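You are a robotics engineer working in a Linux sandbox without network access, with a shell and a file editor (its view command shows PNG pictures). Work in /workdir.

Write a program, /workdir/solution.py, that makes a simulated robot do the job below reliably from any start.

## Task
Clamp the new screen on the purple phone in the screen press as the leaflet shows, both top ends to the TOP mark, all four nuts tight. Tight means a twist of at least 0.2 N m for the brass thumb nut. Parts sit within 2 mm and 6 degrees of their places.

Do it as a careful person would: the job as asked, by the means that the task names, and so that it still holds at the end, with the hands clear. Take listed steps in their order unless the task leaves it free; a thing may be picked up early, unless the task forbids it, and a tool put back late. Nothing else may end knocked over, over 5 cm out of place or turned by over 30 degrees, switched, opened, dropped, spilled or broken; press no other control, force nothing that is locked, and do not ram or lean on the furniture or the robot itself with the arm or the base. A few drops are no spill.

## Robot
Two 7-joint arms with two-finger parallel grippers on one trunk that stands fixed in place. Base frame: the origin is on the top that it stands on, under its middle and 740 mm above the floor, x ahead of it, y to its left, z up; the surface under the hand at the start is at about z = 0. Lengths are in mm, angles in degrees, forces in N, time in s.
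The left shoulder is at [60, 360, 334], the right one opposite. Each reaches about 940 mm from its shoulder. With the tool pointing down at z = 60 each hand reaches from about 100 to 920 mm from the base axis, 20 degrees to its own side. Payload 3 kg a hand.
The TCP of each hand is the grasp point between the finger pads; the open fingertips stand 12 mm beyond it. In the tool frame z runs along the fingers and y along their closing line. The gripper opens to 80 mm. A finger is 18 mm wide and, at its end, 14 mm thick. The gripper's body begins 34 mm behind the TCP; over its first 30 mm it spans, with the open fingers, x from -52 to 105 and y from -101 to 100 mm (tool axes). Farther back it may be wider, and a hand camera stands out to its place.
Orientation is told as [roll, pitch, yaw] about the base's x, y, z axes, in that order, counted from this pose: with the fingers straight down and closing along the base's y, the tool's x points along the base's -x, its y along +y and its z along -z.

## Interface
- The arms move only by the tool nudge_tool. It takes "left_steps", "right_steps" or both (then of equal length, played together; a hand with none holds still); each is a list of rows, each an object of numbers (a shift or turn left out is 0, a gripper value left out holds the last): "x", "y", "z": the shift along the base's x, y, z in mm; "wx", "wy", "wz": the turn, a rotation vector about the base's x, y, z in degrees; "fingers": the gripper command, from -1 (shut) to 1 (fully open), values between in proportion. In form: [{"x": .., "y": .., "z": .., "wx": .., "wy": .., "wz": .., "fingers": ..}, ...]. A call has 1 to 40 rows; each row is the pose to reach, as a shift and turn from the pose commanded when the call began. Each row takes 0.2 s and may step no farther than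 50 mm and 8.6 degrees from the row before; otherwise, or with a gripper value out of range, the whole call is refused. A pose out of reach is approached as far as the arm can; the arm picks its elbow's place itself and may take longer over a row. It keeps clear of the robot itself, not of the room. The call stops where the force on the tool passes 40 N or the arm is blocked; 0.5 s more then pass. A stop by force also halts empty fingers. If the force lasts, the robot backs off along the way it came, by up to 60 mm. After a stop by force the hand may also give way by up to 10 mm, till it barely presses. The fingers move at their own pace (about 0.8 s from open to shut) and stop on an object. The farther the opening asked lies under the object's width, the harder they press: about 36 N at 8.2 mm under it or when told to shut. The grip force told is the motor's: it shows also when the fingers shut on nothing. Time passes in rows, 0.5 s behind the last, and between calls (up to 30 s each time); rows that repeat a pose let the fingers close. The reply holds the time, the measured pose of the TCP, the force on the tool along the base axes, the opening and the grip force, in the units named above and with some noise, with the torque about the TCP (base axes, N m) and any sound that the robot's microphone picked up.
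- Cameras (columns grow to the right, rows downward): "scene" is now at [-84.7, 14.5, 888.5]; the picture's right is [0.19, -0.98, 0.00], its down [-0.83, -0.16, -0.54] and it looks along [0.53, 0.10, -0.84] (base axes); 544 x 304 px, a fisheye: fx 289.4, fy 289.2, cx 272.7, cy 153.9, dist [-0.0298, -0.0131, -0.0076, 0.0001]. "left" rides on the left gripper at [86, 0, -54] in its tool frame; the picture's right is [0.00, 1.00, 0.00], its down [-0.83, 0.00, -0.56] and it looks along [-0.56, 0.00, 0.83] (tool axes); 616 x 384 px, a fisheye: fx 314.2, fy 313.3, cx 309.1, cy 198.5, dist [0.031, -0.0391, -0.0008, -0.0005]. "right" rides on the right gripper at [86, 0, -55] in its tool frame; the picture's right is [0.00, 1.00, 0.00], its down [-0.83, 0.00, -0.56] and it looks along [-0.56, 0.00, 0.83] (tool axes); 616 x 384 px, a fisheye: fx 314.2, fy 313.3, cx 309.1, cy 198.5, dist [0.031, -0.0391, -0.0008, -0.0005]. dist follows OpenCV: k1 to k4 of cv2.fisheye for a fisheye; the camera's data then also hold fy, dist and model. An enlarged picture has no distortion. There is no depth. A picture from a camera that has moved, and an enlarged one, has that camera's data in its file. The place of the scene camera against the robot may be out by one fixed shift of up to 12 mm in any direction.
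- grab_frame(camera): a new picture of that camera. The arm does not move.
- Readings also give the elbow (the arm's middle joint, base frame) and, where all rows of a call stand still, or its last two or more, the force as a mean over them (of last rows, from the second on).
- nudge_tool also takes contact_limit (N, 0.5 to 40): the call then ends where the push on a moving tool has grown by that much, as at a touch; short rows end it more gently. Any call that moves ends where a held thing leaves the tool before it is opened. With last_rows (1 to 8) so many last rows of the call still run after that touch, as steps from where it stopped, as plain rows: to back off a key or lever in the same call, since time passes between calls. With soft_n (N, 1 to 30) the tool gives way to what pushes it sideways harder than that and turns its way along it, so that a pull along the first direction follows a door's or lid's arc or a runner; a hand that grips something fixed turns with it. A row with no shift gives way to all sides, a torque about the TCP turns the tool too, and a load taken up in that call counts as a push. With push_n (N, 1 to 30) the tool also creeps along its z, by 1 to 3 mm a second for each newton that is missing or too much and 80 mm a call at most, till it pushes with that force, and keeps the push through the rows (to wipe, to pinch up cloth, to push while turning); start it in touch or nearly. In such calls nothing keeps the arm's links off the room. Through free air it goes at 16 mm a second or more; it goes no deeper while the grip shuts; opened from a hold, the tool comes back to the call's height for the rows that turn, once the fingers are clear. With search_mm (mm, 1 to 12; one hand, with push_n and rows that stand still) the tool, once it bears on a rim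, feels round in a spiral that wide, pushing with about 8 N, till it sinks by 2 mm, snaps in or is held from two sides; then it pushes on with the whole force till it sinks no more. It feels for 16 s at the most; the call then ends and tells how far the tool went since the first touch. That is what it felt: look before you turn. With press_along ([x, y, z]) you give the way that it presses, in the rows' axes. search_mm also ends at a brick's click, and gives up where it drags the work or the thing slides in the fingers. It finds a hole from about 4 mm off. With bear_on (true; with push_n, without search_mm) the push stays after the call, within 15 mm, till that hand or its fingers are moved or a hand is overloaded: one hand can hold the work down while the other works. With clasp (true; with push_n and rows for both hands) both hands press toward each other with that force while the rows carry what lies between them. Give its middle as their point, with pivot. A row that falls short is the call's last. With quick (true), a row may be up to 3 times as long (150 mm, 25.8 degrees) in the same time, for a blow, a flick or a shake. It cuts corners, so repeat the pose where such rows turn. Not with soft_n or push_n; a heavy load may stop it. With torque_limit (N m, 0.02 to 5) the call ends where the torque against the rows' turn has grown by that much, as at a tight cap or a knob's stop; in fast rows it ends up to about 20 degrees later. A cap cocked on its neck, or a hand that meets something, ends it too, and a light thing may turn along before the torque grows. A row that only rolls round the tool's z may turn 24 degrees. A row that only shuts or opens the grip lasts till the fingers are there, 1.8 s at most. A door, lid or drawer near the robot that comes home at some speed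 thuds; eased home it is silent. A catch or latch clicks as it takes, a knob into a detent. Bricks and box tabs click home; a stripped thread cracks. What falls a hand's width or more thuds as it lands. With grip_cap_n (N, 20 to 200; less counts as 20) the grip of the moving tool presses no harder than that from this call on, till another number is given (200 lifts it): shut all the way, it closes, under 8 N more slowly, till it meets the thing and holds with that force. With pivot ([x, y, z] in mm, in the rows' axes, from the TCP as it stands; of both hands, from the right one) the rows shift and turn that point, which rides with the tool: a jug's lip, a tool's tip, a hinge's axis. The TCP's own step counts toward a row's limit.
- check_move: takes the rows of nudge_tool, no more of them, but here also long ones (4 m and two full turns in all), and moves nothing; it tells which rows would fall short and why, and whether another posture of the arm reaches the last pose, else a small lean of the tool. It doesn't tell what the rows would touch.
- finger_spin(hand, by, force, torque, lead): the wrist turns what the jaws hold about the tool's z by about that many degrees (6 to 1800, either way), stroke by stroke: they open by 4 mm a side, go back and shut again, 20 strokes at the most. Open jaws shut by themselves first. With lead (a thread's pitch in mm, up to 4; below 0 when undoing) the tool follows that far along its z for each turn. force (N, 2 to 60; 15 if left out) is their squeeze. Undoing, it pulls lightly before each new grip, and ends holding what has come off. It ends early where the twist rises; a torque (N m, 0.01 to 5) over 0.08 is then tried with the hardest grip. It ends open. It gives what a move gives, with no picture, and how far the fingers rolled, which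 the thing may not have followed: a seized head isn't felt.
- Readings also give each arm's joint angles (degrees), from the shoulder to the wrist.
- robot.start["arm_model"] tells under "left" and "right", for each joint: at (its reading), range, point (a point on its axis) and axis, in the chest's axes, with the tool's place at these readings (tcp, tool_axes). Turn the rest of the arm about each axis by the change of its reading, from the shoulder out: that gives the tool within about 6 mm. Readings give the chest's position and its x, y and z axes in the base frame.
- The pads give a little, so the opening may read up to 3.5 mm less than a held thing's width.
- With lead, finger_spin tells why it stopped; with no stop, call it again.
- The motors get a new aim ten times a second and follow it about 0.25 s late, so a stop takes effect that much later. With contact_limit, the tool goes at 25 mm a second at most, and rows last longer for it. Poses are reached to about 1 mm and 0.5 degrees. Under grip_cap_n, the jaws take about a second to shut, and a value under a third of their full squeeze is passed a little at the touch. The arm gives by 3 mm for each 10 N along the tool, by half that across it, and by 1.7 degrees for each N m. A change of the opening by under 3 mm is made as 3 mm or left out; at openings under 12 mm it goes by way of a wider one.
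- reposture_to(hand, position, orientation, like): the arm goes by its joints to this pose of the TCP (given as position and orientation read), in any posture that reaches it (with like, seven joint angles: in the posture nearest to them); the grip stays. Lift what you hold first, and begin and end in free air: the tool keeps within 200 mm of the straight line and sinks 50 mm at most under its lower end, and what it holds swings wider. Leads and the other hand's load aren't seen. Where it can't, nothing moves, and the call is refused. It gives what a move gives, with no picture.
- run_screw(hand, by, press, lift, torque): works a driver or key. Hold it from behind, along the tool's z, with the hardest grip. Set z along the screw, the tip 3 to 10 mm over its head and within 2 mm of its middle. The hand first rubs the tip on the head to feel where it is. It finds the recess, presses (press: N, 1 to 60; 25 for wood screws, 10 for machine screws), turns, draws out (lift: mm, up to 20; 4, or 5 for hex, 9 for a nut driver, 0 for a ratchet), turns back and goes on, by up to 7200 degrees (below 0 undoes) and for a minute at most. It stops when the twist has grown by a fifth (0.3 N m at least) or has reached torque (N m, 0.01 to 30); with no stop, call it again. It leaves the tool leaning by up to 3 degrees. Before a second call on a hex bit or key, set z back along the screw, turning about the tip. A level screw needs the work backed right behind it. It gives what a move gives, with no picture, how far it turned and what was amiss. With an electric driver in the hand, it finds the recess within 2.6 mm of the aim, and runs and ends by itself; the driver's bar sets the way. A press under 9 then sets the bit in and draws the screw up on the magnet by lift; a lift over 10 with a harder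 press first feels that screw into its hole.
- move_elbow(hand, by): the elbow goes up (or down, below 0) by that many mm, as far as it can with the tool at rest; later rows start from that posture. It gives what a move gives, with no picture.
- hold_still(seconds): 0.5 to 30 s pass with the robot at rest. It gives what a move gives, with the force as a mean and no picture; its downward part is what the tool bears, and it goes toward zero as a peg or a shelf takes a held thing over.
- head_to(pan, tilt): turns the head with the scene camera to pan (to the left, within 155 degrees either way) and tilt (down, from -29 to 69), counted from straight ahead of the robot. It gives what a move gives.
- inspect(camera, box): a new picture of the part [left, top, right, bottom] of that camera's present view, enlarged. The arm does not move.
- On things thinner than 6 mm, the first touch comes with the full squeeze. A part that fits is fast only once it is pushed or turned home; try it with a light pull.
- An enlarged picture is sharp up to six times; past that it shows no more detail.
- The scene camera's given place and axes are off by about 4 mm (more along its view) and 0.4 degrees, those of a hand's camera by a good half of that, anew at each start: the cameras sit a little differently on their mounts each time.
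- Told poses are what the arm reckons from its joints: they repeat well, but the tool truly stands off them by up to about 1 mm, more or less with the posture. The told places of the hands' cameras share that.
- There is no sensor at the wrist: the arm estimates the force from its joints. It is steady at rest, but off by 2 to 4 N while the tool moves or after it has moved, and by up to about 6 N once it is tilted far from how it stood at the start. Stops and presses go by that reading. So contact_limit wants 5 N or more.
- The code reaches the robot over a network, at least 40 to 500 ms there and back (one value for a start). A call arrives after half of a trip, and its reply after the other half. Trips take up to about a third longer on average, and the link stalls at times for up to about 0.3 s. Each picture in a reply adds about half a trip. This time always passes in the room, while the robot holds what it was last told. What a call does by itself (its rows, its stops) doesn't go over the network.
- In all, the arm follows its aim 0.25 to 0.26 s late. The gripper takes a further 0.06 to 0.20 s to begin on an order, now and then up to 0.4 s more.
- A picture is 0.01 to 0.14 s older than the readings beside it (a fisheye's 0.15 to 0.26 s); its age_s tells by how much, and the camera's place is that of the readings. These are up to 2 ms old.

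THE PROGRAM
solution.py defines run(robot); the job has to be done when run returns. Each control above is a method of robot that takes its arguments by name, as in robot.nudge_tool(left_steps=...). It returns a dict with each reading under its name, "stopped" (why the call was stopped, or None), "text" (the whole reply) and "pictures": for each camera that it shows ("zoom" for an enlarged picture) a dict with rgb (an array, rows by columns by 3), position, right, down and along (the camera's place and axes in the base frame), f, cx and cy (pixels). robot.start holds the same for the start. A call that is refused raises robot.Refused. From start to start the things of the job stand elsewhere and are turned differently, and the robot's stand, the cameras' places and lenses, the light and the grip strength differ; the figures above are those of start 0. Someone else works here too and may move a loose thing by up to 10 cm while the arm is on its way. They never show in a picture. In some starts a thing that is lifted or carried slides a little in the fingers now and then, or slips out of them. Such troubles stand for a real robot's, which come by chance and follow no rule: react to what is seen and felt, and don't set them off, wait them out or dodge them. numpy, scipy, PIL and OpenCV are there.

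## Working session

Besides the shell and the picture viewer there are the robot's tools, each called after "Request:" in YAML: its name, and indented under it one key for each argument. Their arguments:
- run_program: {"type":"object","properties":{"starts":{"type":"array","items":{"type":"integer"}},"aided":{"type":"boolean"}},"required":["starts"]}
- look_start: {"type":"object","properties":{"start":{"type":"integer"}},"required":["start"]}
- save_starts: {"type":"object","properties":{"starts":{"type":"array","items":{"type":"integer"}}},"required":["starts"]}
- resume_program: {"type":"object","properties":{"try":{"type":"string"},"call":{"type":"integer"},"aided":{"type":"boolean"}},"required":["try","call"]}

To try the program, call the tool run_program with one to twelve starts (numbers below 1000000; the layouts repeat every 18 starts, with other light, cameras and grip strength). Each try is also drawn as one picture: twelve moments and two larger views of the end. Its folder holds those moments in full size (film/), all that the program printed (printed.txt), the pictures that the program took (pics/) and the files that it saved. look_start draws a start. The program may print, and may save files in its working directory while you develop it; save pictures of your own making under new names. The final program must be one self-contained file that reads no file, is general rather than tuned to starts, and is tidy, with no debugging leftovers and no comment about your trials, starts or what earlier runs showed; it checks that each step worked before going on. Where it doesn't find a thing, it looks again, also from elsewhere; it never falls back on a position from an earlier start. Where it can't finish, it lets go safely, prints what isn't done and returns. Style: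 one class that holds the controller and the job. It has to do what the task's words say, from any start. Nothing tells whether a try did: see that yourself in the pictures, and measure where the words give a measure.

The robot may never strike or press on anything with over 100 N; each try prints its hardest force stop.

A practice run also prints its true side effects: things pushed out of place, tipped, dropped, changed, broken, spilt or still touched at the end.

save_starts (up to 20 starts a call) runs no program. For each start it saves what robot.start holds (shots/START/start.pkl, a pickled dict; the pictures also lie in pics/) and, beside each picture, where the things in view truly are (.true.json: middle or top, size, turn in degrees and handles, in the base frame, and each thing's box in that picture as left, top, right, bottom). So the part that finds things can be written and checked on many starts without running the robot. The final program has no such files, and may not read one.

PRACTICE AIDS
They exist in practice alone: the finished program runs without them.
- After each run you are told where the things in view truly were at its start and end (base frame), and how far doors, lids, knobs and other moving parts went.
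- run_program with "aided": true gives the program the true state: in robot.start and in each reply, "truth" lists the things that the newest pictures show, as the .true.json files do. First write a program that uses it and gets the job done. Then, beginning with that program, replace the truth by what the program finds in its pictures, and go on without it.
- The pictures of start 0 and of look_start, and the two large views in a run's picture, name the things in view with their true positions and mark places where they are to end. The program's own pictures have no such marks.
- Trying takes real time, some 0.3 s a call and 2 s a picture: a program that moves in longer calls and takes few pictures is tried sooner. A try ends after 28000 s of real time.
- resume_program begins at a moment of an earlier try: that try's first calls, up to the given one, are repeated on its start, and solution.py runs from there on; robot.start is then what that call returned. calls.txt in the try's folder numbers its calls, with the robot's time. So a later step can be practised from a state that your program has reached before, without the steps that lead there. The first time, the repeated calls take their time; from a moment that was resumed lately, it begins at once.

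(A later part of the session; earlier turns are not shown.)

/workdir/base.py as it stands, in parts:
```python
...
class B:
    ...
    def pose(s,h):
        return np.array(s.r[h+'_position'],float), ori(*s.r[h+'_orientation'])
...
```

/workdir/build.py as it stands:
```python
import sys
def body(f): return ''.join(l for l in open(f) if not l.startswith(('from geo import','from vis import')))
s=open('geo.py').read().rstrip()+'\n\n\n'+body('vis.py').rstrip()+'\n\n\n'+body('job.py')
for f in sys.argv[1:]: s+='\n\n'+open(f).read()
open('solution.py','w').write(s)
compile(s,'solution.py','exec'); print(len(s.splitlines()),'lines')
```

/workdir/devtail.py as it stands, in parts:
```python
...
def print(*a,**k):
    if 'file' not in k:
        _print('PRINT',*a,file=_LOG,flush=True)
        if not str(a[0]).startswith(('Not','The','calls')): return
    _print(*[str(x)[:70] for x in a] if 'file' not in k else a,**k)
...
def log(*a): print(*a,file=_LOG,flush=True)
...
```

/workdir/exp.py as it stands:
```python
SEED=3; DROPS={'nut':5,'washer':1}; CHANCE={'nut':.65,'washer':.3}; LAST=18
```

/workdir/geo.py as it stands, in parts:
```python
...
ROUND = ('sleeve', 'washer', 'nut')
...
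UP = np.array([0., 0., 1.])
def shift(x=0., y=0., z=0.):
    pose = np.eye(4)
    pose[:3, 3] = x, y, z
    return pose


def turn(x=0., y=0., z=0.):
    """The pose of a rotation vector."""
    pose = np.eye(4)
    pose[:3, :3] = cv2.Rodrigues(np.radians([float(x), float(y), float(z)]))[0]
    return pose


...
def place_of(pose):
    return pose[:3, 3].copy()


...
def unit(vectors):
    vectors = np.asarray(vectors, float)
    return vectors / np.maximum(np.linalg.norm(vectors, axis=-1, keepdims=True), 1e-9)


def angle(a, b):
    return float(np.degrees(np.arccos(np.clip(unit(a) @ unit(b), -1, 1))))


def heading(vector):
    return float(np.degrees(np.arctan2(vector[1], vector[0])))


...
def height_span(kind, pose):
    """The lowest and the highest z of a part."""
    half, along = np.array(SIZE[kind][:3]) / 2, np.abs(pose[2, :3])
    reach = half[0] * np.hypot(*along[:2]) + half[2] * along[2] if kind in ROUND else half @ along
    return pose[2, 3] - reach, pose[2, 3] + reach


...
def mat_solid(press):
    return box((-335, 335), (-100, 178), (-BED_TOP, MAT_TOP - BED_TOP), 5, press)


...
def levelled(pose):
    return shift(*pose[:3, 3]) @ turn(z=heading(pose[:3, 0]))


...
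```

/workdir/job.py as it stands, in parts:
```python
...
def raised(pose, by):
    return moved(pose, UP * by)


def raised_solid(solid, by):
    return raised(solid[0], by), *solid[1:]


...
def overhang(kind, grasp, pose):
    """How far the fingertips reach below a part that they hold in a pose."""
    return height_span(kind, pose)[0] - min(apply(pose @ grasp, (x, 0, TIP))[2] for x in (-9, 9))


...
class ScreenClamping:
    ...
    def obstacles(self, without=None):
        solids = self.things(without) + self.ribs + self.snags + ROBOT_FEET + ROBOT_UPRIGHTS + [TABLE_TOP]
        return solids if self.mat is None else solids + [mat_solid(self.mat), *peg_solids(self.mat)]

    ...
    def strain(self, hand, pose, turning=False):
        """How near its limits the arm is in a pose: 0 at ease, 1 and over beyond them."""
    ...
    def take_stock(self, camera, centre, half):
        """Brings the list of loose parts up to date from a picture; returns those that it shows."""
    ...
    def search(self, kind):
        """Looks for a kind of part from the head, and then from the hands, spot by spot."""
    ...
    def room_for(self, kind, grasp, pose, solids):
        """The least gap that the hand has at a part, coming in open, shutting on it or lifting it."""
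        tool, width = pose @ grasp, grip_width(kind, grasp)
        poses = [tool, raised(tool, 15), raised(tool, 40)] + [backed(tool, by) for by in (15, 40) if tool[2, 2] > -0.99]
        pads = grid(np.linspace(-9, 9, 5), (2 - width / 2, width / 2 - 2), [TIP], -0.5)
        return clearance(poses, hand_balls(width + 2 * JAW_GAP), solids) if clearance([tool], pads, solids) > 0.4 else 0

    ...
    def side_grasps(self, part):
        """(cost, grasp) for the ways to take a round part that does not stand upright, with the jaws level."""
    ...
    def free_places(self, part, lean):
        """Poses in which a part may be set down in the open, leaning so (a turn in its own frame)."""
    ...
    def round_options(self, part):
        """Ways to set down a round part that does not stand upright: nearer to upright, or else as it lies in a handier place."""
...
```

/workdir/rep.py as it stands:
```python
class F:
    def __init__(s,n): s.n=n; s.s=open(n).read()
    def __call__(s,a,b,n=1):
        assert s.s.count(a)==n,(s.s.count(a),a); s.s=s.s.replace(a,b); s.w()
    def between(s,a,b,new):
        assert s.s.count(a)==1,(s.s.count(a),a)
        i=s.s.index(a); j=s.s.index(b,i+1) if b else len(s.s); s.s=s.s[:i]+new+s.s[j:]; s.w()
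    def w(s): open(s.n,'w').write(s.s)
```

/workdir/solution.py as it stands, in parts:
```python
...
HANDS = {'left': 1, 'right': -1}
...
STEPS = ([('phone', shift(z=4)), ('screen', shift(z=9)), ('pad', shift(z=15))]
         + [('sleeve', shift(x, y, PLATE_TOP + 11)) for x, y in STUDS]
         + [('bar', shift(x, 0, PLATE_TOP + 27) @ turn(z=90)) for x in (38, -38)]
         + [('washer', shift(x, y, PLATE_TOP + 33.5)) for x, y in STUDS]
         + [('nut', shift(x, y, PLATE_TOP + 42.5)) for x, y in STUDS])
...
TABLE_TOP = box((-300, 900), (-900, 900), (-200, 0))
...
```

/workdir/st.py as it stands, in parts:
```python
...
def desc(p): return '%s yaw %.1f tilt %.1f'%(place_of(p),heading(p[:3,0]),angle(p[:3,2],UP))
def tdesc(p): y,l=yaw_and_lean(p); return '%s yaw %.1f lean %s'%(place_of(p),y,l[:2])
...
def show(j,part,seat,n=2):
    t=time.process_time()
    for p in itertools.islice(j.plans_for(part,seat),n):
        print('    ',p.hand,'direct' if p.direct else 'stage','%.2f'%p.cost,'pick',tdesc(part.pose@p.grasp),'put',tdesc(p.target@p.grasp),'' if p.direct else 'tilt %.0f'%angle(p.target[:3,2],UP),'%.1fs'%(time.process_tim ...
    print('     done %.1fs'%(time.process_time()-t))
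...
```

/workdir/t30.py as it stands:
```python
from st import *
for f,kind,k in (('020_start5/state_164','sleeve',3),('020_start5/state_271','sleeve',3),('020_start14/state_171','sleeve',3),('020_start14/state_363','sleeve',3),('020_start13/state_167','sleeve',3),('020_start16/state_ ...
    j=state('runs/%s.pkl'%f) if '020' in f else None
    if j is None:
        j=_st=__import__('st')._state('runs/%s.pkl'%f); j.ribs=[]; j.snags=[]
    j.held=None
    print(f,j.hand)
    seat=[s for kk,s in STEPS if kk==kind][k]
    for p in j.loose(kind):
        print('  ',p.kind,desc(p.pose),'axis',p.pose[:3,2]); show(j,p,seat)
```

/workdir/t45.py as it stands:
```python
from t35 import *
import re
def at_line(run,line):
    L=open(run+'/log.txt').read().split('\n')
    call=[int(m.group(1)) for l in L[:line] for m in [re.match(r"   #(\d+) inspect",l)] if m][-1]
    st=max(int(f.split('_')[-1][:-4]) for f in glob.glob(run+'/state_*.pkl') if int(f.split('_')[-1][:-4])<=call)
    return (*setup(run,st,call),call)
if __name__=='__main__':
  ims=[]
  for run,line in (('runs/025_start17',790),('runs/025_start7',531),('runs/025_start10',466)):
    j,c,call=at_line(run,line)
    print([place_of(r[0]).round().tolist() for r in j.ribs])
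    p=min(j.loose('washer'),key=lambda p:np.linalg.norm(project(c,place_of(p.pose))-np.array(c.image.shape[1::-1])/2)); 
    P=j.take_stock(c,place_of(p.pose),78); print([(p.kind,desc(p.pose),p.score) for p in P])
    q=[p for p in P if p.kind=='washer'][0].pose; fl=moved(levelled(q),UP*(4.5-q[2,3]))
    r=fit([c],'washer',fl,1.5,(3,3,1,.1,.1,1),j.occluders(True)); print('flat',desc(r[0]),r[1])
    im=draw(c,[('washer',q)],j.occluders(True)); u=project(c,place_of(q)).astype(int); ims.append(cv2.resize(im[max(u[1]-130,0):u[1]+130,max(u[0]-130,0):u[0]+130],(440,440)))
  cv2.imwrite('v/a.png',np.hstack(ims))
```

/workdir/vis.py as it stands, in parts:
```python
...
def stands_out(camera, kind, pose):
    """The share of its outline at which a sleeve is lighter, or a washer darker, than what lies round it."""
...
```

```bash
cd /workdir && grep -n -E "^(PLAN|PRINT|LANDED|     nut)" runs/025_start0/log.txt | awk -F: '$1>850 && $1<1240' | cut -c1-235; echo; grep -n -E "^(PLAN|PRINT|     nut)" runs/025_start10/log.txt | awk -F: '$1>785 && $1<1200' | cut -c1-200
```

```text
861:     nut [450.62 -58.51  10.38] yaw -127.3 tilt 179.8 0.96 TRUE [451.0, -59.0, 11.0] yaw 138.0 tilt 180
862:PLAN True nut staging right cost 11.86 pick [450.8  -58.65  16.81] yaw 142.7 lean [1.21 1.59] put [463.47 194.45  16.98] yaw 120.0 lean [1.43 1.08]
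879:     nut [463.94 195.18  11.01] yaw -98.9 tilt 179.7 0.94 TRUE [464.0, 195.0, 11.0] yaw 115.0 tilt 180
880:PLAN True nut staging right cost 11.34 pick [464.11 195.05  17.25] yaw 141.1 lean [1.26 1.56] put [418.37 134.63  16.81] yaw 150.0 lean [0.85 1.47]
905:     nut [417.18 135.12  11.01] yaw 100.8 tilt 178.7 0.89 TRUE [418.0, 134.0, 11.0] yaw 127.0 tilt 180
916:     nut [418.51 134.64  11.15] yaw -174.5 tilt 179.2 0.97 TRUE [418.0, 134.0, 11.0] yaw 127.0 tilt 180
917:PLAN True nut staging right cost 7.23 pick [418.99 129.65  19.82] yaw 95.5 lean [29.86  2.87] put [455.14 194.73  22.35] yaw 179.3 lean [ -0.78 -54.99]
943:     nut [465.53 194.4   15.08] yaw -1.0 tilt 90.1 0.88 TRUE [462.0, 194.0, 15.0] yaw -91.0 tilt 90
944:PLAN True nut direct left cost 5.79 pick [460.86 194.48  19.  ] yaw 179.0 lean [ -0.86 -49.99] put [264.36  25.05  62.17] yaw -150.1 lean [-19.99  34.81]
954:PRINT the nut has moved
962:     nut [459.71 193.96  15.13] yaw 178.8 tilt 90.5 1.00 TRUE [462.0, 194.0, 15.0] yaw -91.0 tilt 90
963:PLAN True nut staging left cost 10.73 pick [459.82 193.96  18.13] yaw -1.2 lean [0.04 2.  ] put [418.32 134.72  19.06] yaw -0.0 lean [0. 2.]
992:     nut [419.53 134.63  14.66] yaw 179.3 tilt 90.0 0.98 TRUE [420.0, 135.0, 15.0] yaw -90.0 tilt 90
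993:PLAN True nut direct right cost 6.37 pick [420.83 134.61  18.68] yaw 179.3 lean [ 0.23 18.  ] put [260.96  27.1   58.8 ] yaw 89.9 lean [-72.04   0.17]
1004:PRINT-ish TESTDROP nut
1005:PRINT test drop
1012:     nut [344.64 104.63  10.5 ] yaw -42.6 tilt 0.0 0.93 TRUE [345.0, 105.0, 11.0] yaw -146.0 tilt 0
1019:     nut [345.27 104.2   10.5 ] yaw 42.3 tilt 0.0 0.99 TRUE [345.0, 105.0, 11.0] yaw -146.0 tilt 0
1025:     nut [344.92 104.63  10.5 ] yaw 120.3 tilt 0.0 1.00 TRUE [345.0, 105.0, 11.0] yaw -146.0 tilt 0
1027:LANDED nut 1 2 [([38.0, -52.0, 46.0], 0), ([-120.0, 32.0, -5.0], 0), ([-38.0, 52.0, 46.0], 0)] | [([-120.0, 32.0, -6.0], 0, 1.0)]
1037:     nut [344.96 104.65  10.5 ] yaw 123.4 tilt 0.0 0.95 TRUE [345.0, 105.0, 11.0] yaw -146.0 tilt 0
1038:PLAN True nut direct right cost 0.48 pick [344.96 104.65  18.3 ] yaw 63.4 lean [ 0. -0.] put [260.95  23.09  65.3 ] yaw 59.9 lean [ 0. -0.]
1049:PRINT-ish TESTDROP nut
1050:PRINT test drop
1057:     nut [297.44  93.8    9.36] yaw 127.8 tilt 178.8 0.98 TRUE [297.0, 94.0, 11.0] yaw 174.0 tilt 180
1065:     nut [336.15 -23.7   49.36] yaw -179.4 tilt 87.5 0.76 TRUE [365.0, 23.0, 63.0] yaw 172.0 tilt 0 
1066:     nut [297.14  93.27  11.13] yaw 12.9 tilt 176.3 0.91 TRUE [297.0, 94.0, 11.0] yaw 174.0 tilt 180
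1068:LANDED nut 2 2 [([38.0, -52.0, 46.0], 0), ([-109.0, -16.0, -5.0], 180), ([-38.0, 52.0, 46.0], 0)] | [([9.0, 23.0, 33.0], 88, 0.76), ([-108.0, -16.0, -5.0], 176, 0.91)]
1078:     nut [297.34  94.33  12.86] yaw 143.9 tilt 179.5 1.00 TRUE [297.0, 94.0, 11.0] yaw 174.0 tilt 180
1079:PLAN True nut staging right cost 11.13 pick [297.31  94.12  19.04] yaw 83.9 lean [ 1.99 -0.21] put [178.07  75.01  13.8 ] yaw 90.0 lean [2.53 0.  ]
1101:     nut [178.52  76.27   6.38] yaw -145.6 tilt 179.1 1.00
1102:PRINT the nut is not where it was
1108:     nut [179.    75.5    8.29] yaw 167.7 tilt 179.2 0.99
1109:PLAN True nut staging right cost 11.24 pick [178.93  75.71  14.43] yaw 107.7 lean [-1.91 -0.61] put [418.14 134.83  16.81] yaw 120.0 lean [-1.07 -0.62]
1127:     nut [418.26 135.4   10.27] yaw 43.2 tilt 179.6 0.99 TRUE [419.0, 135.0, 11.0] yaw -174.0 tilt 180
1138:     nut [417.98 135.13   9.92] yaw -115.3 tilt 179.8 0.93 TRUE [419.0, 135.0, 11.0] yaw -174.0 tilt 180
1139:PLAN True nut staging left cost 8.42 pick [419.54 138.44  18.98] yaw -115.3 lean [-19.89   9.4 ] put [456.61 190.72  23.4 ] yaw -150.0 lean [ 26.41 -45.74]
1145:PRINT the nut has moved
1155:     nut [416.62  58.7   10.5 ] yaw 86.5 tilt 178.6 0.87 TRUE [418.0, 59.0, 11.0] yaw -176.0 tilt 180
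1159:     nut [300.23  42.97  37.89] yaw -90.1 tilt 48.4 0.79 TRUE [365.0, 23.0, 63.0] yaw 172.0 tilt 0 
1160:     nut [417.26  59.49  10.94] yaw 76.8 tilt 175.5 0.85 TRUE [418.0, 59.0, 11.0] yaw -176.0 tilt 180
1161:PRINT the nut is not where it was
1170:     nut [420.31  59.58   8.47] yaw 153.0 tilt 179.5 0.88 TRUE [418.0, 59.0, 11.0] yaw -176.0 tilt 180
1174:     nut [418.96  59.54   7.6 ] yaw -175.0 tilt 177.7 0.85 TRUE [418.0, 59.0, 11.0] yaw -176.0 tilt 180 
1175:     nut [324.35  36.74  37.6 ] yaw -89.0 tilt 90.5 0.87 TRUE [365.0, 23.0, 63.0] yaw 172.0 tilt 0
1176:PRINT the nut is not where it was
1187:     nut [417.43  59.08  10.5 ] yaw 31.9 tilt 0.0 0.87 TRUE [418.0, 59.0, 11.0] yaw -176.0 tilt 180
1188:PRINT the nut is not where it was
1195:     nut [416.16  59.82   9.81] yaw -118.4 tilt 179.3 0.96 TRUE [418.0, 59.0, 11.0] yaw -176.0 tilt 180
1196:PLAN True nut staging left cost 8.37 pick [417.92  63.08  18.98] yaw -118.4 lean [-19.36  10.45] put [456.58 190.7   23.54] yaw -150.0 lean [ 26.16 -45.31]
1216:     nut [460.81 190.78  14.35] yaw -147.7 tilt 90.6 1.00 TRUE [463.0, 191.0, 15.0] yaw 123.0 tilt 90
1231:     nut [462.47 190.77  14.86] yaw -147.8 tilt 90.1 1.01 TRUE [463.0, 191.0, 15.0] yaw 123.0 tilt 90
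1232:PLAN True nut direct right cost 6.45 pick [463.52 191.43  18.68] yaw -147.8 lean [-9.59 15.23] put [260.96  26.91  58.74] yaw 89.9 lean [-72.06   0.17]

793:     nut [336.99 -14.81  61.04] yaw -179.8 tilt 89.2 0.79 TRUE [365.0, 23.0, 63.0] yaw 172.0 tilt 0 
794:     nut [ 305.17 -141.86   10.5 ] yaw 93.0 tilt 0.0 0.88 TRUE [261.0, -53.0, 63.0] yaw 68.0 tilt 0
811:     nut [ 305.3  -142.48   10.5 ] yaw 58.6 tilt 0.0 0.87 TRUE [261.0, -53.0, 63.0] yaw 68.0 tilt 0
812:PRINT the nut is not where it was
818:     nut [ 305.   -141.92   10.5 ] yaw -84.8 tilt 0.0 0.94 TRUE [261.0, -53.0, 63.0] yaw 68.0 tilt 0
819:PLAN True nut direct right cost 0.70 pick [ 305.   -141.92   18.3 ] yaw 110.2 lean [0. 0.] put [261.79  22.81  65.3 ] yaw 105.0 lean [0. 0.]
830:PRINT-ish TESTDROP nut
831:PRINT test drop
838:     nut [290.51  -8.09  59.83] yaw -0.1 tilt 89.3 0.77 TRUE [261.0, -53.0, 63.0] yaw 68.0 tilt 0 
839:     nut [260.87 -14.92  15.28] yaw -84.1 tilt 14.0 0.99 TRUE [261.0, -53.0, 63.0] yaw 68.0 tilt 0
851:     nut [261.49 -17.89  22.5 ] yaw -25.3 tilt 0.0 0.98 TRUE [261.0, -53.0, 63.0] yaw 68.0 tilt 0
855:     nut [257.57 -18.05  12.68] yaw -7.5 tilt 4.9 0.93 TRUE [261.0, -53.0, 63.0] yaw 68.0 tilt 0
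856:PRINT the nut is not where it was
862:     nut [261.99 -17.97  22.5 ] yaw -102.3 tilt 0.0 1.00 TRUE [261.0, -53.0, 63.0] yaw 68.0 tilt 0
863:PRINT-ish DRAG nut [261.99 -17.97  22.5 ] yaw -102.3 tilt 0.0
873:     nut [251.09 -17.37  22.5 ] yaw -154.9 tilt 0.0 0.96 TRUE [261.0, -53.0, 63.0] yaw 68.0 tilt 0
874:PLAN True nut staging right cost 8.25 pick [251.09 -17.37  39.71] yaw 115.1 lean [-13.58  -6.37] put [418.69 134.94  27.71] yaw 120.0 lean [-12.99  -7.5 ]
891:     nut [418.59 135.42  10.5 ] yaw -132.4 tilt 0.0 0.99 TRUE [365.0, 23.0, 63.0] yaw 172.0 tilt 0
892:PLAN True nut direct right cost 0.48 pick [418.59 135.42  18.3 ] yaw 62.6 lean [ 0. -0.] put [261.79  22.81  65.3 ] yaw 75.0 lean [ 0. -0.]
903:PRINT-ish TESTDROP nut
904:PRINT test drop
911:     nut [293.43  -5.76  59.98] yaw 0.1 tilt 94.0 0.77 TRUE [261.0, -53.0, 63.0] yaw 68.0 tilt 0 
912:     nut [377.14 107.05  10.5 ] yaw 54.3 tilt 0.0 0.93 TRUE [365.0, 23.0, 63.0] yaw 172.0 tilt 0
928:     nut [376.8  107.98  10.5 ] yaw -4.8 tilt 0.0 0.98 TRUE [365.0, 23.0, 63.0] yaw 172.0 tilt 0
929:PRINT the nut is not where it was
937:     nut [378.21 106.68  10.5 ] yaw 172.4 tilt 0.0 0.95 TRUE [365.0, 23.0, 63.0] yaw 172.0 tilt 0
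938:PLAN True nut direct right cost 0.48 pick [378.21 106.68  18.3 ] yaw 52.4 lean [ 0. -0.] put [261.79  22.81  65.3 ] yaw 60.0 lean [ 0. -0.]
950:PRINT-ish TESTDROP nut
951:PRINT test drop
958:     nut [339.83 122.41   8.08] yaw -148.7 tilt 179.6 0.95 TRUE [365.0, 23.0, 63.0] yaw 172.0 tilt 0
965:     nut [336.91   0.27  60.43] yaw -179.8 tilt 87.8 0.81 TRUE [365.0, 23.0, 63.0] yaw 172.0 tilt 0 
966:     nut [339.27 121.06  10.17] yaw -68.5 tilt 178.5 0.96 TRUE [365.0, 23.0, 63.0] yaw 172.0 tilt 0
983:     nut [340.27 122.57   8.39] yaw -136.6 tilt 179.2 1.01 TRUE [365.0, 23.0, 63.0] yaw 172.0 tilt 0
984:PRINT the nut is not where it was
991:     nut [340.6  120.9   11.66] yaw 139.8 tilt 179.8 0.98 TRUE [365.0, 23.0, 63.0] yaw 172.0 tilt 0
992:PLAN True nut staging right cost 11.06 pick [340.64 121.11  17.92] yaw 79.8 lean [-1.97  0.35] put [418.69 135.13  16.81] yaw 90.0 lean [-1.77 -0.  ]
1001:PRINT a move was stopped in row 5 (right hand): the held thing left the tool; the commanded pose is now the measured one
1008:     nut [338.37 121.53   9.17] yaw -149.0 tilt 179.2 0.99 TRUE [365.0, 23.0, 63.0] yaw 172.0 tilt 0
1016:     nut [338.78 120.71  11.02] yaw 43.3 tilt 178.8 0.92 TRUE [365.0, 23.0, 63.0] yaw 172.0 tilt 0
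1023:     nut [339.29 121.15   9.02] yaw -132.9 tilt 179.4 1.01 TRUE [365.0, 23.0, 63.0] yaw 172.0 tilt 0
1030:     nut [339.03 120.48  10.83] yaw -78.3 tilt 179.6 0.99 TRUE [365.0, 23.0, 63.0] yaw 172.0 tilt 0
1043:     nut [338.24 121.82  11.16] yaw 171.2 tilt 179.0 0.94 TRUE [365.0, 23.0, 63.0] yaw 172.0 tilt 0
1044:PLAN True nut staging left cost 11.35 pick [338.11 121.65  17.24] yaw -128.8 lean [ 1.56 -1.25] put [418.64 134.85  16.81] yaw -120.0 lean [ 0.85 -0.49]
1071:     nut [419.08 134.51  10.86] yaw -35.7 tilt 179.8 0.99 TRUE [365.0, 23.0, 63.0] yaw 172.0 tilt 0
1083:     nut [418.43 135.    10.8 ] yaw 62.1 tilt 178.7 0.91 TRUE [365.0, 23.0, 63.0] yaw 172.0 tilt 0
1084:PLAN True nut staging left cost 7.95 pick [414.06 137.31  19.37] yaw -27.9 lean [-14.03 -26.51] put [456.53 191.1   22.27] yaw -151.2 lean [ 26.36 -48.27]
1098:PRINT a move was stopped in row 9 (left hand): the arm was blocked; the commanded pose is now the measured one
1113:     nut [419.23 135.65  10.19] yaw -78.1 tilt 179.4 0.99 TRUE [365.0, 23.0, 63.0] yaw 172.0 tilt 0
1114:PLAN True nut staging left cost 8.06 pick [418.32 139.95  19.2 ] yaw -78.1 lean [-25.44  -5.38] put [456.67 190.95  23.08] yaw -150.0 lean [ 26.72 -46.27]
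1130:PRINT a move was stopped in row 11 (left hand): the arm was blocked (forearm on something outside); the commanded pose is now the measured one
1147:     nut [420.4  135.28  10.34] yaw -172.6 tilt 179.0 0.94 TRUE [365.0, 23.0, 63.0] yaw 172.0 tilt 0
1168:     nut [420.99 134.62  10.36] yaw 7.4 tilt 179.8 0.97 TRUE [365.0, 23.0, 63.0] yaw 172.0 tilt 0
1169:PLAN True nut staging right cost 8.44 pick [417.54 134.17  18.98] yaw 7.4 lean [  2.84 -21.82] put [ 365.36 -168.81   23.11] yaw -30.0 lean [26.42 45.77]
1197:     nut [ 363.43 -166.62   14.78] yaw -29.5 tilt 90.0 0.99 TRUE [261.0, -53.0, 63.0] yaw 68.0 tilt 0
1198:PLAN True nut direct right cost 6.53 pick [ 362.33 -166.     18.68] yaw -29.5 lean [ -8.87 -15.67] put [261.79  26.7   58.76] yaw 90.0 lean [-72.04  -0.06]
```

```bash
cd /workdir && python - <<'E'
from rep import F
v=F('vis.py')
v('''    lying = kind == 'sleeve' and tilt > 45
    flat = shift(*pose[:3, 3]) @ turn(z=heading(pose[:3, 2])) @ turn(y=90) if lying else levelled(pose)
    rise = min(np.array(floors) - height_span(kind, flat)[0], key=abs)
    if abs(rise) > slack or abs(tilt - 90 * lying) > slack + 0.5:
''','''    rest = 90 * round(tilt / 90) * (kind in ('sleeve', 'nut'))
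    flat = shift(*pose[:3, 3]) @ turn(z=heading(pose[:3, 2])) @ turn(y=rest) if rest else levelled(pose)
    rise = min(np.array(floors) - height_span(kind, flat)[0], key=abs)
    if abs(rise) > slack or abs(tilt - rest) > slack + 0.5:
''')
v('''        if kind in ('sleeve', 'washer') and abs(pose[2, 2]) < 0.8:  # on its side it has few marks to be known by
            doubt = (score / 0.85) ** 2 if kind == 'sleeve' else abs(unit(place_of(camera.pose - pose)) @ pose[:3, 2]) / 0.22
            score *= min(1, 1.3 * stands_out(camera, kind, pose)) * min(1, doubt)
''','''        if kind in ROUND and abs(pose[2, 2]) < 0.8:  # on its side it has few marks to be known by
            doubt = abs(unit(place_of(camera.pose - pose)) @ pose[:3, 2]) / 0.22 if kind == 'washer' else (score / 0.85) ** 2
            score *= min(1, doubt) * (1 if kind == 'nut' else min(1, 1.3 * stands_out(camera, kind, pose)))
''')
E
cat > t51.py <<'E'
from t45 import *
for run,line in (('runs/025_start0',861),('runs/025_start0',879),('runs/025_start0',1078),('runs/025_start0',1108),('runs/025_start10',991),('runs/025_start10',1043)):
    j,c,call=at_line(run,line); j.held=None
    l=open(run+'/log.txt').read().split('\n')[line-1]; pl=np.array(re.search(r'\[(.*?)\]',l).group(1).split(),float)
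    j.parts=[p for p in j.parts if p.seated or p.kind!='nut']
    P=j.take_stock(c,pl,78); print(line,[(p.kind,desc(p.pose),round(p.score,2)) for p in P])
    q=[p for p in P if p.kind=='nut'][0]
    j.barred={'left':[],'right':[]}
    show(j,q,STEPS[15][1],1)
E
python t51.py
```

```text
861 [('nut', '[450.67 -58.56  10.5 ] yaw -123.3 tilt 180.0', np.float64(0.96))]
     right stage 11.89 pick [450.57 -58.36  16.81] yaw 116.7 lean [-1.79 -0.9 ] put [177.96  75.47  13.81] yaw 120.0 lean [-1.73 -1.  ] tilt 180 9.8s
     done 9.8s
879 [('nut', '[463.69 195.03  10.5 ] yaw -99.1 tilt 180.0', np.float64(0.94))]
     right stage 11.90 pick [463.52 195.17  16.81] yaw 140.9 lean [-1.26 -1.55] put [177.88  75.39  13.81] yaw 150.0 lean [-1.   -1.73] tilt 180 14.5s
     done 14.5s
1078 [('nut', '[296.38  93.37  10.5 ] yaw 142.7 tilt 180.0', np.float64(0.98))]
     right stage 13.28 pick [297.03  98.44  19.35] yaw 82.7 lean [-29.75   3.83] put [418.21 139.83  19.35] yaw 90.0 lean [-30.  -0.] tilt 180 6.6s
     done 6.6s
1108 [('nut', '[178.67  75.17   7.5 ] yaw 168.1 tilt 180.0', np.float64(0.99))]
     right stage 11.90 pick [178.6   75.37  13.81] yaw 108.1 lean [-1.9  -0.62] put [418.1  134.91  16.81] yaw 120.0 lean [-1.73 -1.  ] tilt 180 11.8s
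     done 11.8s
991 [('nut', '[340.13 120.39  10.5 ] yaw 140.6 tilt 180.0', np.float64(0.98))]
     right stage 11.90 pick [340.16 120.61  16.81] yaw 80.6 lean [-1.97  0.33] put [418.69 135.16  16.81] yaw 90.0 lean [-2. -0.] tilt 180 15.5s
     done 15.5s
1043 [('nut', '[338.34 121.45  10.5 ] yaw 170.9 tilt 180.0', np.float64(0.94))]
     left stage 11.91 pick [338.51 121.32  16.81] yaw -39.1 lean [1.26 1.55] put [418.88 134.83  16.81] yaw -30.0 lean [1.   1.73] tilt 180 14.9s
     done 14.9s
```

```bash
cd /workdir && cat > t52.py <<'E'
from t45 import *
import collections
for run,line in (('runs/025_start0',879),('runs/025_start10',1043)):
    j,c,call=at_line(run,line); j.held=None
    l=open(run+'/log.txt').read().split('\n')[line-1]; pl=np.array(re.search(r'\[(.*?)\]',l).group(1).split(),float)
    j.parts=[p for p in j.parts if p.seated or p.kind!='nut']
    P=j.take_stock(c,pl,78); q=[p for p in P if p.kind=='nut'][0]
    j.barred={'left':[],'right':[]}
    t=time.process_time(); O=j.round_options(q); print(len(O),time.process_time()-t)
    S=j.obstacles(q); R=collections.defaultdict(list)
    for cost,g,T in O:
        if angle(T[0][:3,2],UP)>130: continue
        pick=q.pose@g; put=T[0]@g
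        key=(round(np.degrees(np.arcsin(pick[2,0]))),round(np.degrees(np.arcsin(put[2,0]))),round(pick[2,3],1),round(cost,1))
        R[key].append(j.room_for('nut',g,q.pose,S))
    for k in sorted(R):
        T=[t for cost,g,T in O for t in T if round(cost,1)==k[3]]
        if max(R[k])>-1: print(k,np.round(R[k],1))
    seen=set()
    for cost,g,T in O:
        if angle(T[0][:3,2],UP)>130 or j.room_for('nut',g,q.pose,S)<.4 or round(cost,2) in seen: continue
        seen.add(round(cost,2))
        r=[(round(j.room_for('nut',g,raised(t,max(overhang('nut',g,t)+.5,1.5)),S),1),round(min(j.strain(h,t@g) for h in HANDS),1)) for t in T]
        print('  ',round(cost,2),len(T),sorted(r)[-5:])
E
python t52.py | cut -c1-200 | head -70
```

```text
282 3.690486471
282 4.232889921
```

```bash
cd /workdir && cat > t52.py <<'E'
from t45 import *
run,line='runs/025_start0',879
j,c,call=at_line(run,line); j.held=None
l=open(run+'/log.txt').read().split('\n')[line-1]; pl=np.array(re.search(r'\[(.*?)\]',l).group(1).split(),float)
j.parts=[p for p in j.parts if p.seated or p.kind!='nut']
P=j.take_stock(c,pl,78); q=[p for p in P if p.kind=='nut'][0]
S=j.obstacles(q)
for lean in (0,5,10,15):
    spots=j.free_places(q,turn(y=90+lean)); print(lean,len(spots),desc(spots[0]))
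    for cost,g in list(j.side_grasps(q))[:78]:
        t=spots[0]@turn(z=(heading(g[:3,1])+1)%180-91); pick=q.pose@g; put=t@g
        a,b=[round(np.degrees(np.arcsin(x[2,0]))) for x in (pick,put)]
        if put[2,2]<-.45 and abs(a)<45 and cost<1: print('   ',a,b,'z %.1f %.1f'%(pick[2,3],put[2,3]),'pick room %.1f'%j.room_for('nut',g,q.pose,[mat_solid(j.mat)]),'put room %.1f'%j.room_for('nut',g,t,[raised_solid(TABLE_TOP,-1.5)]),'overhang %.1f'%overhang('nut',g,t))
E
python t52.py | cut -c1-200 | head -70
```

```text
0 72 [418.21 134.72  16.  ] yaw 0.0 tilt 90.0
    30 -60 z 19.4 21.1 pick room 1.2 put room -39.5 overhang -4.2
    -30 60 z 19.4 21.1 pick room 1.2 put room -0.6 overhang -4.2
5 72 [418.21 134.72  16.6 ] yaw 180.0 tilt 95.0
    22 -63 z 19.0 20.8 pick room 1.2 put room -45.5 overhang -4.2
    26 -59 z 19.2 21.6 pick room 1.2 put room -37.0 overhang -4.5
    30 -55 z 19.4 22.5 pick room 1.2 put room -28.2 overhang -5.0
    -30 55 z 19.4 22.5 pick room 1.2 put room 6.3 overhang -5.0
    -26 59 z 19.2 21.6 pick room 1.2 put room 1.0 overhang -4.5
    -22 63 z 19.0 20.8 pick room 1.2 put room -4.2 overhang -4.2
10 72 [418.21 134.72  17.1 ] yaw 180.0 tilt 100.0
    18 -62 z 18.7 21.1 pick room 1.2 put room -43.3 overhang -4.4
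    22 -58 z 19.0 21.9 pick room 1.2 put room -34.7 overhang -4.8
    26 -54 z 19.2 22.8 pick room 1.2 put room -25.9 overhang -5.3
    30 -50 z 19.4 23.7 pick room 1.2 put room -17.3 overhang -5.9
    -30 50 z 19.4 23.7 pick room 1.2 put room 10.4 overhang -5.9
    -26 54 z 19.2 22.8 pick room 1.2 put room 7.7 overhang -5.3
    -22 58 z 19.0 21.9 pick room 1.2 put room 2.4 overhang -4.8
    -18 62 z 18.7 21.1 pick room 1.2 put room -2.7 overhang -4.4
15 72 [418.21 134.72  17.5 ] yaw 180.0 tilt 105.0
    14 -61 z 18.3 21.4 pick room 1.2 put room -41.1 overhang -4.6
    18 -57 z 18.7 22.2 pick room 1.2 put room -32.5 overhang -4.9
    22 -53 z 19.0 23.0 pick room 1.2 put room -23.7 overhang -5.4
    26 -49 z 19.2 23.8 pick room 1.2 put room -15.3 overhang -6.0
    30 -45 z 19.4 24.7 pick room 1.2 put room -7.4 overhang -6.7
    30 -17 z 19.4 22.3 pick room 1.2 put room -49.2 overhang -10.9
    -30 17 z 19.4 22.3 pick room 1.2 put room -49.2 overhang -10.9
    -30 45 z 19.4 24.7 pick room 1.2 put room 11.2 overhang -6.7
    -26 49 z 19.2 23.8 pick room 1.2 put room 10.5 overhang -6.0
    -22 53 z 19.0 23.0 pick room 1.2 put room 9.0 overhang -5.4
    -18 57 z 18.7 22.2 pick room 1.2 put room 3.8 overhang -4.9
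    -14 61 z 18.3 21.4 pick room 1.2 put room -1.4 overhang -4.6
```

```bash
cd /workdir && cat > t52.py <<'E'
from t45 import *
import collections
run,line='runs/025_start0',879
j,c,call=at_line(run,line); j.held=None
l=open(run+'/log.txt').read().split('\n')[line-1]; pl=np.array(re.search(r'\[(.*?)\]',l).group(1).split(),float)
j.parts=[p for p in j.parts if p.seated or p.kind!='nut']
P=j.take_stock(c,pl,78); q=[p for p in P if p.kind=='nut'][0]
S=j.obstacles(q)
O=j.round_options(q)
print(collections.Counter(round(angle(T[0][:3,2],UP)) for c,g,T in O), q.pose)
for c,g,T in O:
    if angle(T[0][:3,2],UP)<130: print(round(c,1),tdesc(q.pose@g),'%.1f'%j.room_for('nut',g,q.pose,S),end=' | ')
E
python t52.py | cut -c1-1500 | head -70
```

```text
Counter({180: 264, 105: 8, 100: 6, 95: 4}) [[ -0.16  -0.99   0.   463.69]
 [ -0.99   0.16   0.   195.03]
 [ -0.     0.    -1.    10.5 ]
 [  0.     0.     0.     1.  ]]
1.0 [468.74 194.22  19.35] yaw 170.9 lean [ 4.75 29.62] -30.7 | 0.9 [467.88 194.36  19.2 ] yaw 170.9 lean [ 4.12 25.67] -21.9 | 1.0 [464.5  200.08  19.35] yaw -99.1 lean [-29.62   4.75] -6.7 | 0.9 [464.36 199.22  19.2 ] yaw -99.1 lean [-25.67   4.12] -8.8 | 1.5 [468.74 194.22  19.35] yaw 170.9 lean [ 4.75 29.62] -30.7 | 1.4 [467.88 194.36  19.2 ] yaw 170.9 lean [ 4.12 25.67] -21.9 | 1.4 [467.07 194.49  18.98] yaw 170.9 lean [ 3.49 21.72] -12.1 | 1.5 [464.5  200.08  19.35] yaw -99.1 lean [-29.62   4.75] -6.7 | 1.4 [464.36 199.22  19.2 ] yaw -99.1 lean [-25.67   4.12] -8.8 | 1.4 [464.23 198.41  18.98] yaw -99.1 lean [-21.72   3.49] -9.2 | 2.0 [468.74 194.22  19.35] yaw 170.9 lean [ 4.75 29.62] -30.7 | 1.9 [467.88 194.36  19.2 ] yaw 170.9 lean [ 4.12 25.67] -21.9 | 1.9 [467.07 194.49  18.98] yaw 170.9 lean [ 3.49 21.72] -12.1 | 1.8 [466.32 194.61  18.68] yaw 170.9 lean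 [ 2.85 17.77] -12.0 | 2.0 [464.5  200.08  19.35] yaw -99.1 lean [-29.62   4.75] -6.7 | 1.9 [464.36 199.22  19.2 ] yaw -99.1 lean [-25.67   4.12] -8.8 | 1.9 [464.23 198.41  18.98] yaw -99.1 lean [-21.72   3.49] -9.2 | 1.8 [464.11 197.66  18.68] yaw -99.1 lean [-17.77   2.85] -8.8 | 
```

```bash
cd /workdir && python - <<'E'
from rep import F
f=F('job.py')
f('''        for (cost, grasp), offset in itertools.product(self.side_grasps(part), offsets):
            grasp = shift(z=offset) @ grasp
            targets = [spot @ turn(z=(heading(grasp[:3, 1]) + 1) % 180 - 91) for spot in spots]
            if targets and self.room_for(part.kind, grasp, targets[0], [raised_solid(TABLE_TOP, -1.5)]) > 0:
                yield cost + lean / 10 + abs(offset) / 8, grasp, targets
''','''        for (cost, grasp), offset in itertools.product(self.side_grasps(part), offsets) if spots else ():
            grasp = shift(z=offset) @ grasp
            spin = min((turn(z=way - heading(grasp[:3, 1])) for way in (90, -90)), key=lambda spin: (spots[0] @ spin @ grasp)[2, 2])
            if self.room_for(part.kind, grasp, spots[0] @ spin, [raised_solid(TABLE_TOP, -1.5)]) > 0:
                yield cost + lean / 10 + abs(offset) / 8, grasp, np.array(spots) @ spin
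''')
E
python t51.py; python t30.py | cut -c1-200
```

```text
861 [('nut', '[450.67 -58.56  10.5 ] yaw -123.3 tilt 180.0', np.float64(0.96))]
     right stage 11.89 pick [450.57 -58.36  16.81] yaw 116.7 lean [-1.79 -0.9 ] put [177.96  75.47  13.81] yaw 120.0 lean [-1.73 -1.  ] tilt 180 8.6s
     done 8.6s
879 [('nut', '[463.69 195.03  10.5 ] yaw -99.1 tilt 180.0', np.float64(0.94))]
     right stage 7.76 pick [458.92 193.21  19.35] yaw 20.9 lean [ 10.69 -28.03] put [ 289.76 -169.15   22.47] yaw -30.0 lean [27.5  47.63] tilt 95 5.0s
     done 5.0s
1078 [('nut', '[296.38  93.37  10.5 ] yaw 142.7 tilt 180.0', np.float64(0.98))]
     right stage 9.56 pick [297.03  98.44  19.35] yaw -97.3 lean [-29.75   3.83] put [ 289.76 -169.15   22.47] yaw -30.0 lean [27.5  47.63] tilt 95 4.3s
     done 4.3s
1108 [('nut', '[178.67  75.17   7.5 ] yaw 168.1 tilt 180.0', np.float64(0.99))]
     right stage 7.76 pick [180.25  70.31  16.35] yaw 108.1 lean [28.52  9.3 ] put [454.98 194.61  22.47] yaw 180.0 lean [ -0. -55.] tilt 95 4.0s
     done 4.0s
991 [('nut', '[340.13 120.39  10.5 ] yaw 140.6 tilt 180.0', np.float64(0.98))]
     right stage 8.01 pick [343.37 124.34  19.35] yaw -129.4 lean [-23.18  19.05] put [456.39 190.79  22.47] yaw -150.0 lean [ 27.5  -47.63] tilt 95 5.1s
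     done 5.1s
1043 [('nut', '[338.34 121.45  10.5 ] yaw 170.9 tilt 180.0', np.float64(0.94))]
     left stage 7.76 pick [341.56 125.42  19.35] yaw -129.1 lean [-23.28  18.92] put [456.39 190.79  22.47] yaw -150.0 lean [ 27.5  -47.63] tilt 95 4.6s
     done 4.6s
020_start5/state_164 right
   sleeve [459.98 227.23   8.13] yaw -9.2 tilt 89.4 axis [ 0.99 -0.16  0.01]
     right stage 7.76 pick [455.6  227.93  17.22] yaw -9.2 lean [ -4.14 -25.67] put [ 327.94 -163.64   21.79] yaw -30.0 lean [25.29 43.81] tilt 166 3.7s
     right stage 7.77 pick [455.6  227.93  17.22] yaw -9.2 lean [ -4.14 -25.67] put [ 325.08 -152.97   21.79] yaw 60.0 lean [-43.81  25.29] tilt 166 3.7s
     done 3.7s
020_start5/state_271 right
   sleeve [427.46  35.46   9.75] yaw -0.3 tilt 89.0 axis [ 1.   -0.    0.02]
     right stage 8.96 pick [423.73  35.48  18.98] yaw -0.3 lean [ -0.11 -22.  ] put [ 327.67 -163.48   22.26] yaw -30.0 lean [24.48 42.41] tilt 160 3.3s
     right stage 8.97 pick [423.73  35.48  18.98] yaw -0.3 lean [ -0.11 -22.  ] put [ 324.93 -153.23   22.26] yaw 60.0 lean [-42.41  24.48] tilt 160 3.4s
     done 3.4s
020_start14/state_171 right
   sleeve [459.94  14.38   6.91] yaw 179.0 tilt 90.0 axis [-1.    0.02  0.  ]
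     right stage 8.77 pick [456.28  14.44  15.98] yaw -1.0 lean [ -0.37 -22.  ] put [375.02 185.05  21.12] yaw 180.0 lean [  0. -54.] tilt 14 3.5s
     right stage 8.84 pick [456.28  14.44  15.98] yaw -1.0 lean [ -0.37 -22.  ] put [378.97 191.9   21.12] yaw 120.0 lean [-46.76 -27.  ] tilt 14 3.7s
     done 3.7s
020_start14/state_363 right
   sleeve [428.37 -24.95   9.28] yaw 0.2 tilt 88.7 axis [1.   0.   0.02]
     right stage 11.72 pick [428.11 -24.95  16.81] yaw 0.2 lean [ 0.01 -2.  ] put [427.7   95.06  17.77] yaw 0.0 lean [ 0. -2.] tilt 89 3.1s
     right stage 11.72 pick [428.63 -24.95  16.81] yaw 0.2 lean [-0.01  2.  ] put [428.22  95.06  17.77] yaw 0.0 lean [-0.  2.] tilt 89 3.1s
     done 3.1s
020_start13/state_167 right
   sleeve [514.19 -18.48   6.97] yaw 0.3 tilt 89.1 axis [1.   0.01 0.02]
     right stage 8.48 pick [509.69 -18.51  16.2 ] yaw 0.3 lean [  0.15 -26.  ] put [457.84 197.88  21.84] yaw 150.0 lean [-25.47 -44.11] tilt 166 3.8s
     right stage 8.48 pick [509.69 -18.51  16.2 ] yaw 0.3 lean [  0.15 -26.  ] put [456.78 193.89  21.84] yaw 180.0 lean [  0.   -50.93] tilt 166 3.8s
     done 3.8s
020_start16/state_108 right
   pad [412.78 263.89   8.  ] yaw 89.8 tilt 0.0 axis [0. 0. 1.]
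     right direct 1.01 pick [412.78 263.89  17.3 ] yaw 89.8 lean [ 0. -0.] put [312.66  35.13  40.8 ] yaw 89.7 lean [ 0. -0.]  0.1s
     right direct 1.07 pick [412.78 263.89  20.3 ] yaw 89.8 lean [ 0. -0.] put [312.66  35.13  43.8 ] yaw 89.7 lean [ 0. -0.]  0.1s
     done 0.1s
020_start7/state_429 left
   nut [ 503.12 -414.97    7.5 ] yaw -43.4 tilt 0.0 axis [0. 0. 1.]
     right stage 5.92 pick [ 503.12 -414.97   15.3 ] yaw -13.4 lean [-0. -0.] put [418.33  84.73  18.3 ] yaw -0.0 lean [-0. -0.] tilt 0 3.0s
     right stage 5.92 pick [ 503.12 -414.97   15.3 ] yaw -13.4 lean [-0. -0.] put [463.32 144.74  18.3 ] yaw -0.0 lean [-0. -0.] tilt 0 3.0s
     done 3.0s
   nut [ 438.73 -402.33    7.5 ] yaw -35.0 tilt 0.0 axis [0. 0. 1.]
     right stage 6.44 pick [ 438.73 -402.33   19.3 ] yaw 55.0 lean [ 0. -0.] put [418.33  84.73  22.3 ] yaw 60.0 lean [ 0. -0.] tilt 0 1.9s
     right stage 6.44 pick [ 438.73 -402.33   19.3 ] yaw 70.0 lean [ 0. -0.] put [418.33  84.73  22.3 ] yaw 75.0 lean [ 0. -0.] tilt 0 1.9s
     done 1.9s
020_start9/state_421 left
   nut [ 509.91 -409.27    7.5 ] yaw -33.6 tilt 0.0 axis [0. 0. 1.]
     right stage 5.91 pick [ 509.91 -409.27   15.3 ] yaw -3.6 lean [-0. -0.] put [432.04  85.58  18.3 ] yaw -0.0 lean [-0. -0.] tilt 0 3.1s
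     right stage 5.91 pick [ 509.91 -409.27   15.3 ] yaw -3.6 lean [-0. -0.] put [431.7  160.58  18.3 ] yaw -0.0 lean [-0. -0.] tilt 0 3.1s
     done 3.1s
   nut [ 226.46 -389.25   10.5 ] yaw -45.4 tilt 0.0 axis [0. 0. 1.]
     left stage 6.65 pick [ 226.46 -389.25   20.21] yaw -135.4 lean [-10.54  10.68] put [432.04  85.58  20.21] yaw -150.0 lean [-7.5  12.99] tilt 0 1.2s
     left stage 6.65 pick [ 226.46 -389.25   20.21] yaw -135.4 lean [-10.54  10.68] put [431.7  160.58  20.21] yaw -150.0 lean [-7.5  12.99] tilt 0 1.2s
     done 1.2s
018_start16/state_472 left
   nut [ 271.91 -124.48   17.47] yaw -88.5 tilt 99.9 axis [ 0.    0.99 -0.17]
     left stage 10.34 pick [ 271.91 -124.59   20.47] yaw -90.0 lean [ 2. -0.] put [ 356.85 -114.99   20.1 ] yaw -90.0 lean [2.   0.01] tilt 100 3.1s
     left stage 10.34 pick [ 271.91 -124.59   20.47] yaw -90.0 lean [ 2. -0.] put [ 371.48 -190.06   20.1 ] yaw -90.0 lean [2.   0.01] tilt 100 3.1s
     done 3.1s
```

```bash
cd /workdir && echo "SEED=5; DROPS={'nut':5,'washer':1}; CHANCE={'nut':.65,'washer':.3}; LAST=4" > exp.py && python build.py devtail.py stress.py exp.py
```

```text
1980 lines
```

Request:
run_program:
  starts: [6]
  aided: true

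```text
start 6: the program ran to its end; ended at 177 s after 103 calls; force stops 0; side effects: none; picture: runs/026_start6/film.png
truly, at the start (base frame, mm): purple phone body middle [273.0, 220.0, 14.0], turned -88.0 degrees; replacement screen middle [358.0, 220.0, 11.0], turned -92.0 degrees; yellow pressure pad middle [476.0, 292.0, 8.0], turned -21.0 degrees; red clamp bar middle [116.0, -109.0, 5.0], turned 177.0 degrees; red clamp bar middle [281.0, -190.0, 8.0], turned 115.0 degrees; white stop sleeve middle [482.0, 21.0, 14.0], turned -65.0 degrees; thick washer middle [268.0, -280.0, 12.0], turned -90.0 degrees; white stop sleeve middle [473.0, -46.0, 14.0], turned 31.0 degrees; thick washer middle [268.0, -325.0, 12.0], turned -90.0 degrees; white stop sleeve middle [354.0, 103.0, 14.0], turned 75.0 degrees; thick washer middle [328.0, -280.0, 12.0], turned -90.0 degrees; white stop sleeve middle [484.0, 121.0, 14.0], turned -97.0 degrees; thick washer middle [328.0, -325.0, 12.0], turned -90.0 degrees; brass thumb nut middle [494.0, 82.0, 11.0], turned -5.0 degrees; brass thumb nut middle [429.0, -131.0, 11.0], turned 15.0 degrees; brass thumb nut middle [457.0, -262.0, 11.0], turned -164.0 degrees
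truly, at the end (base frame, mm): purple phone body middle [313.0, -15.0, 21.0], turned -90.0 degrees; replacement screen middle [313.0, -15.0, 26.0], turned -90.0 degrees; yellow pressure pad middle [313.0, -15.0, 32.0], turned -90.0 degrees; red clamp bar middle [116.0, -109.0, 5.0], turned 177.0 degrees; red clamp bar middle [281.0, -190.0, 8.0], turned 115.0 degrees; white stop sleeve middle [482.0, 21.0, 14.0], turned -65.0 degrees; thick washer middle [268.0, -280.0, 12.0], turned -90.0 degrees; white stop sleeve middle [473.0, -46.0, 14.0], turned 31.0 degrees; thick washer middle [268.0, -325.0, 12.0], turned -90.0 degrees; white stop sleeve middle [354.0, 103.0, 14.0], turned 75.0 degrees; thick washer middle [328.0, -280.0, 12.0], turned -90.0 degrees; white stop sleeve middle [484.0, 121.0, 14.0], turned -97.0 degrees; thick washer middle [328.0, -325.0, 12.0], turned -90.0 degrees; brass thumb nut middle [494.0, 82.0, 11.0], turned -5.0 degrees; brass thumb nut middle [429.0, -131.0, 11.0], turned 15.0 degrees; brass thumb nut middle [457.0, -262.0, 11.0], turned -164.0 degrees
The screen is clamped and all four nuts are tight.
calls {'calls': 103, 'pics': 24} cpu 18 real 409
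```

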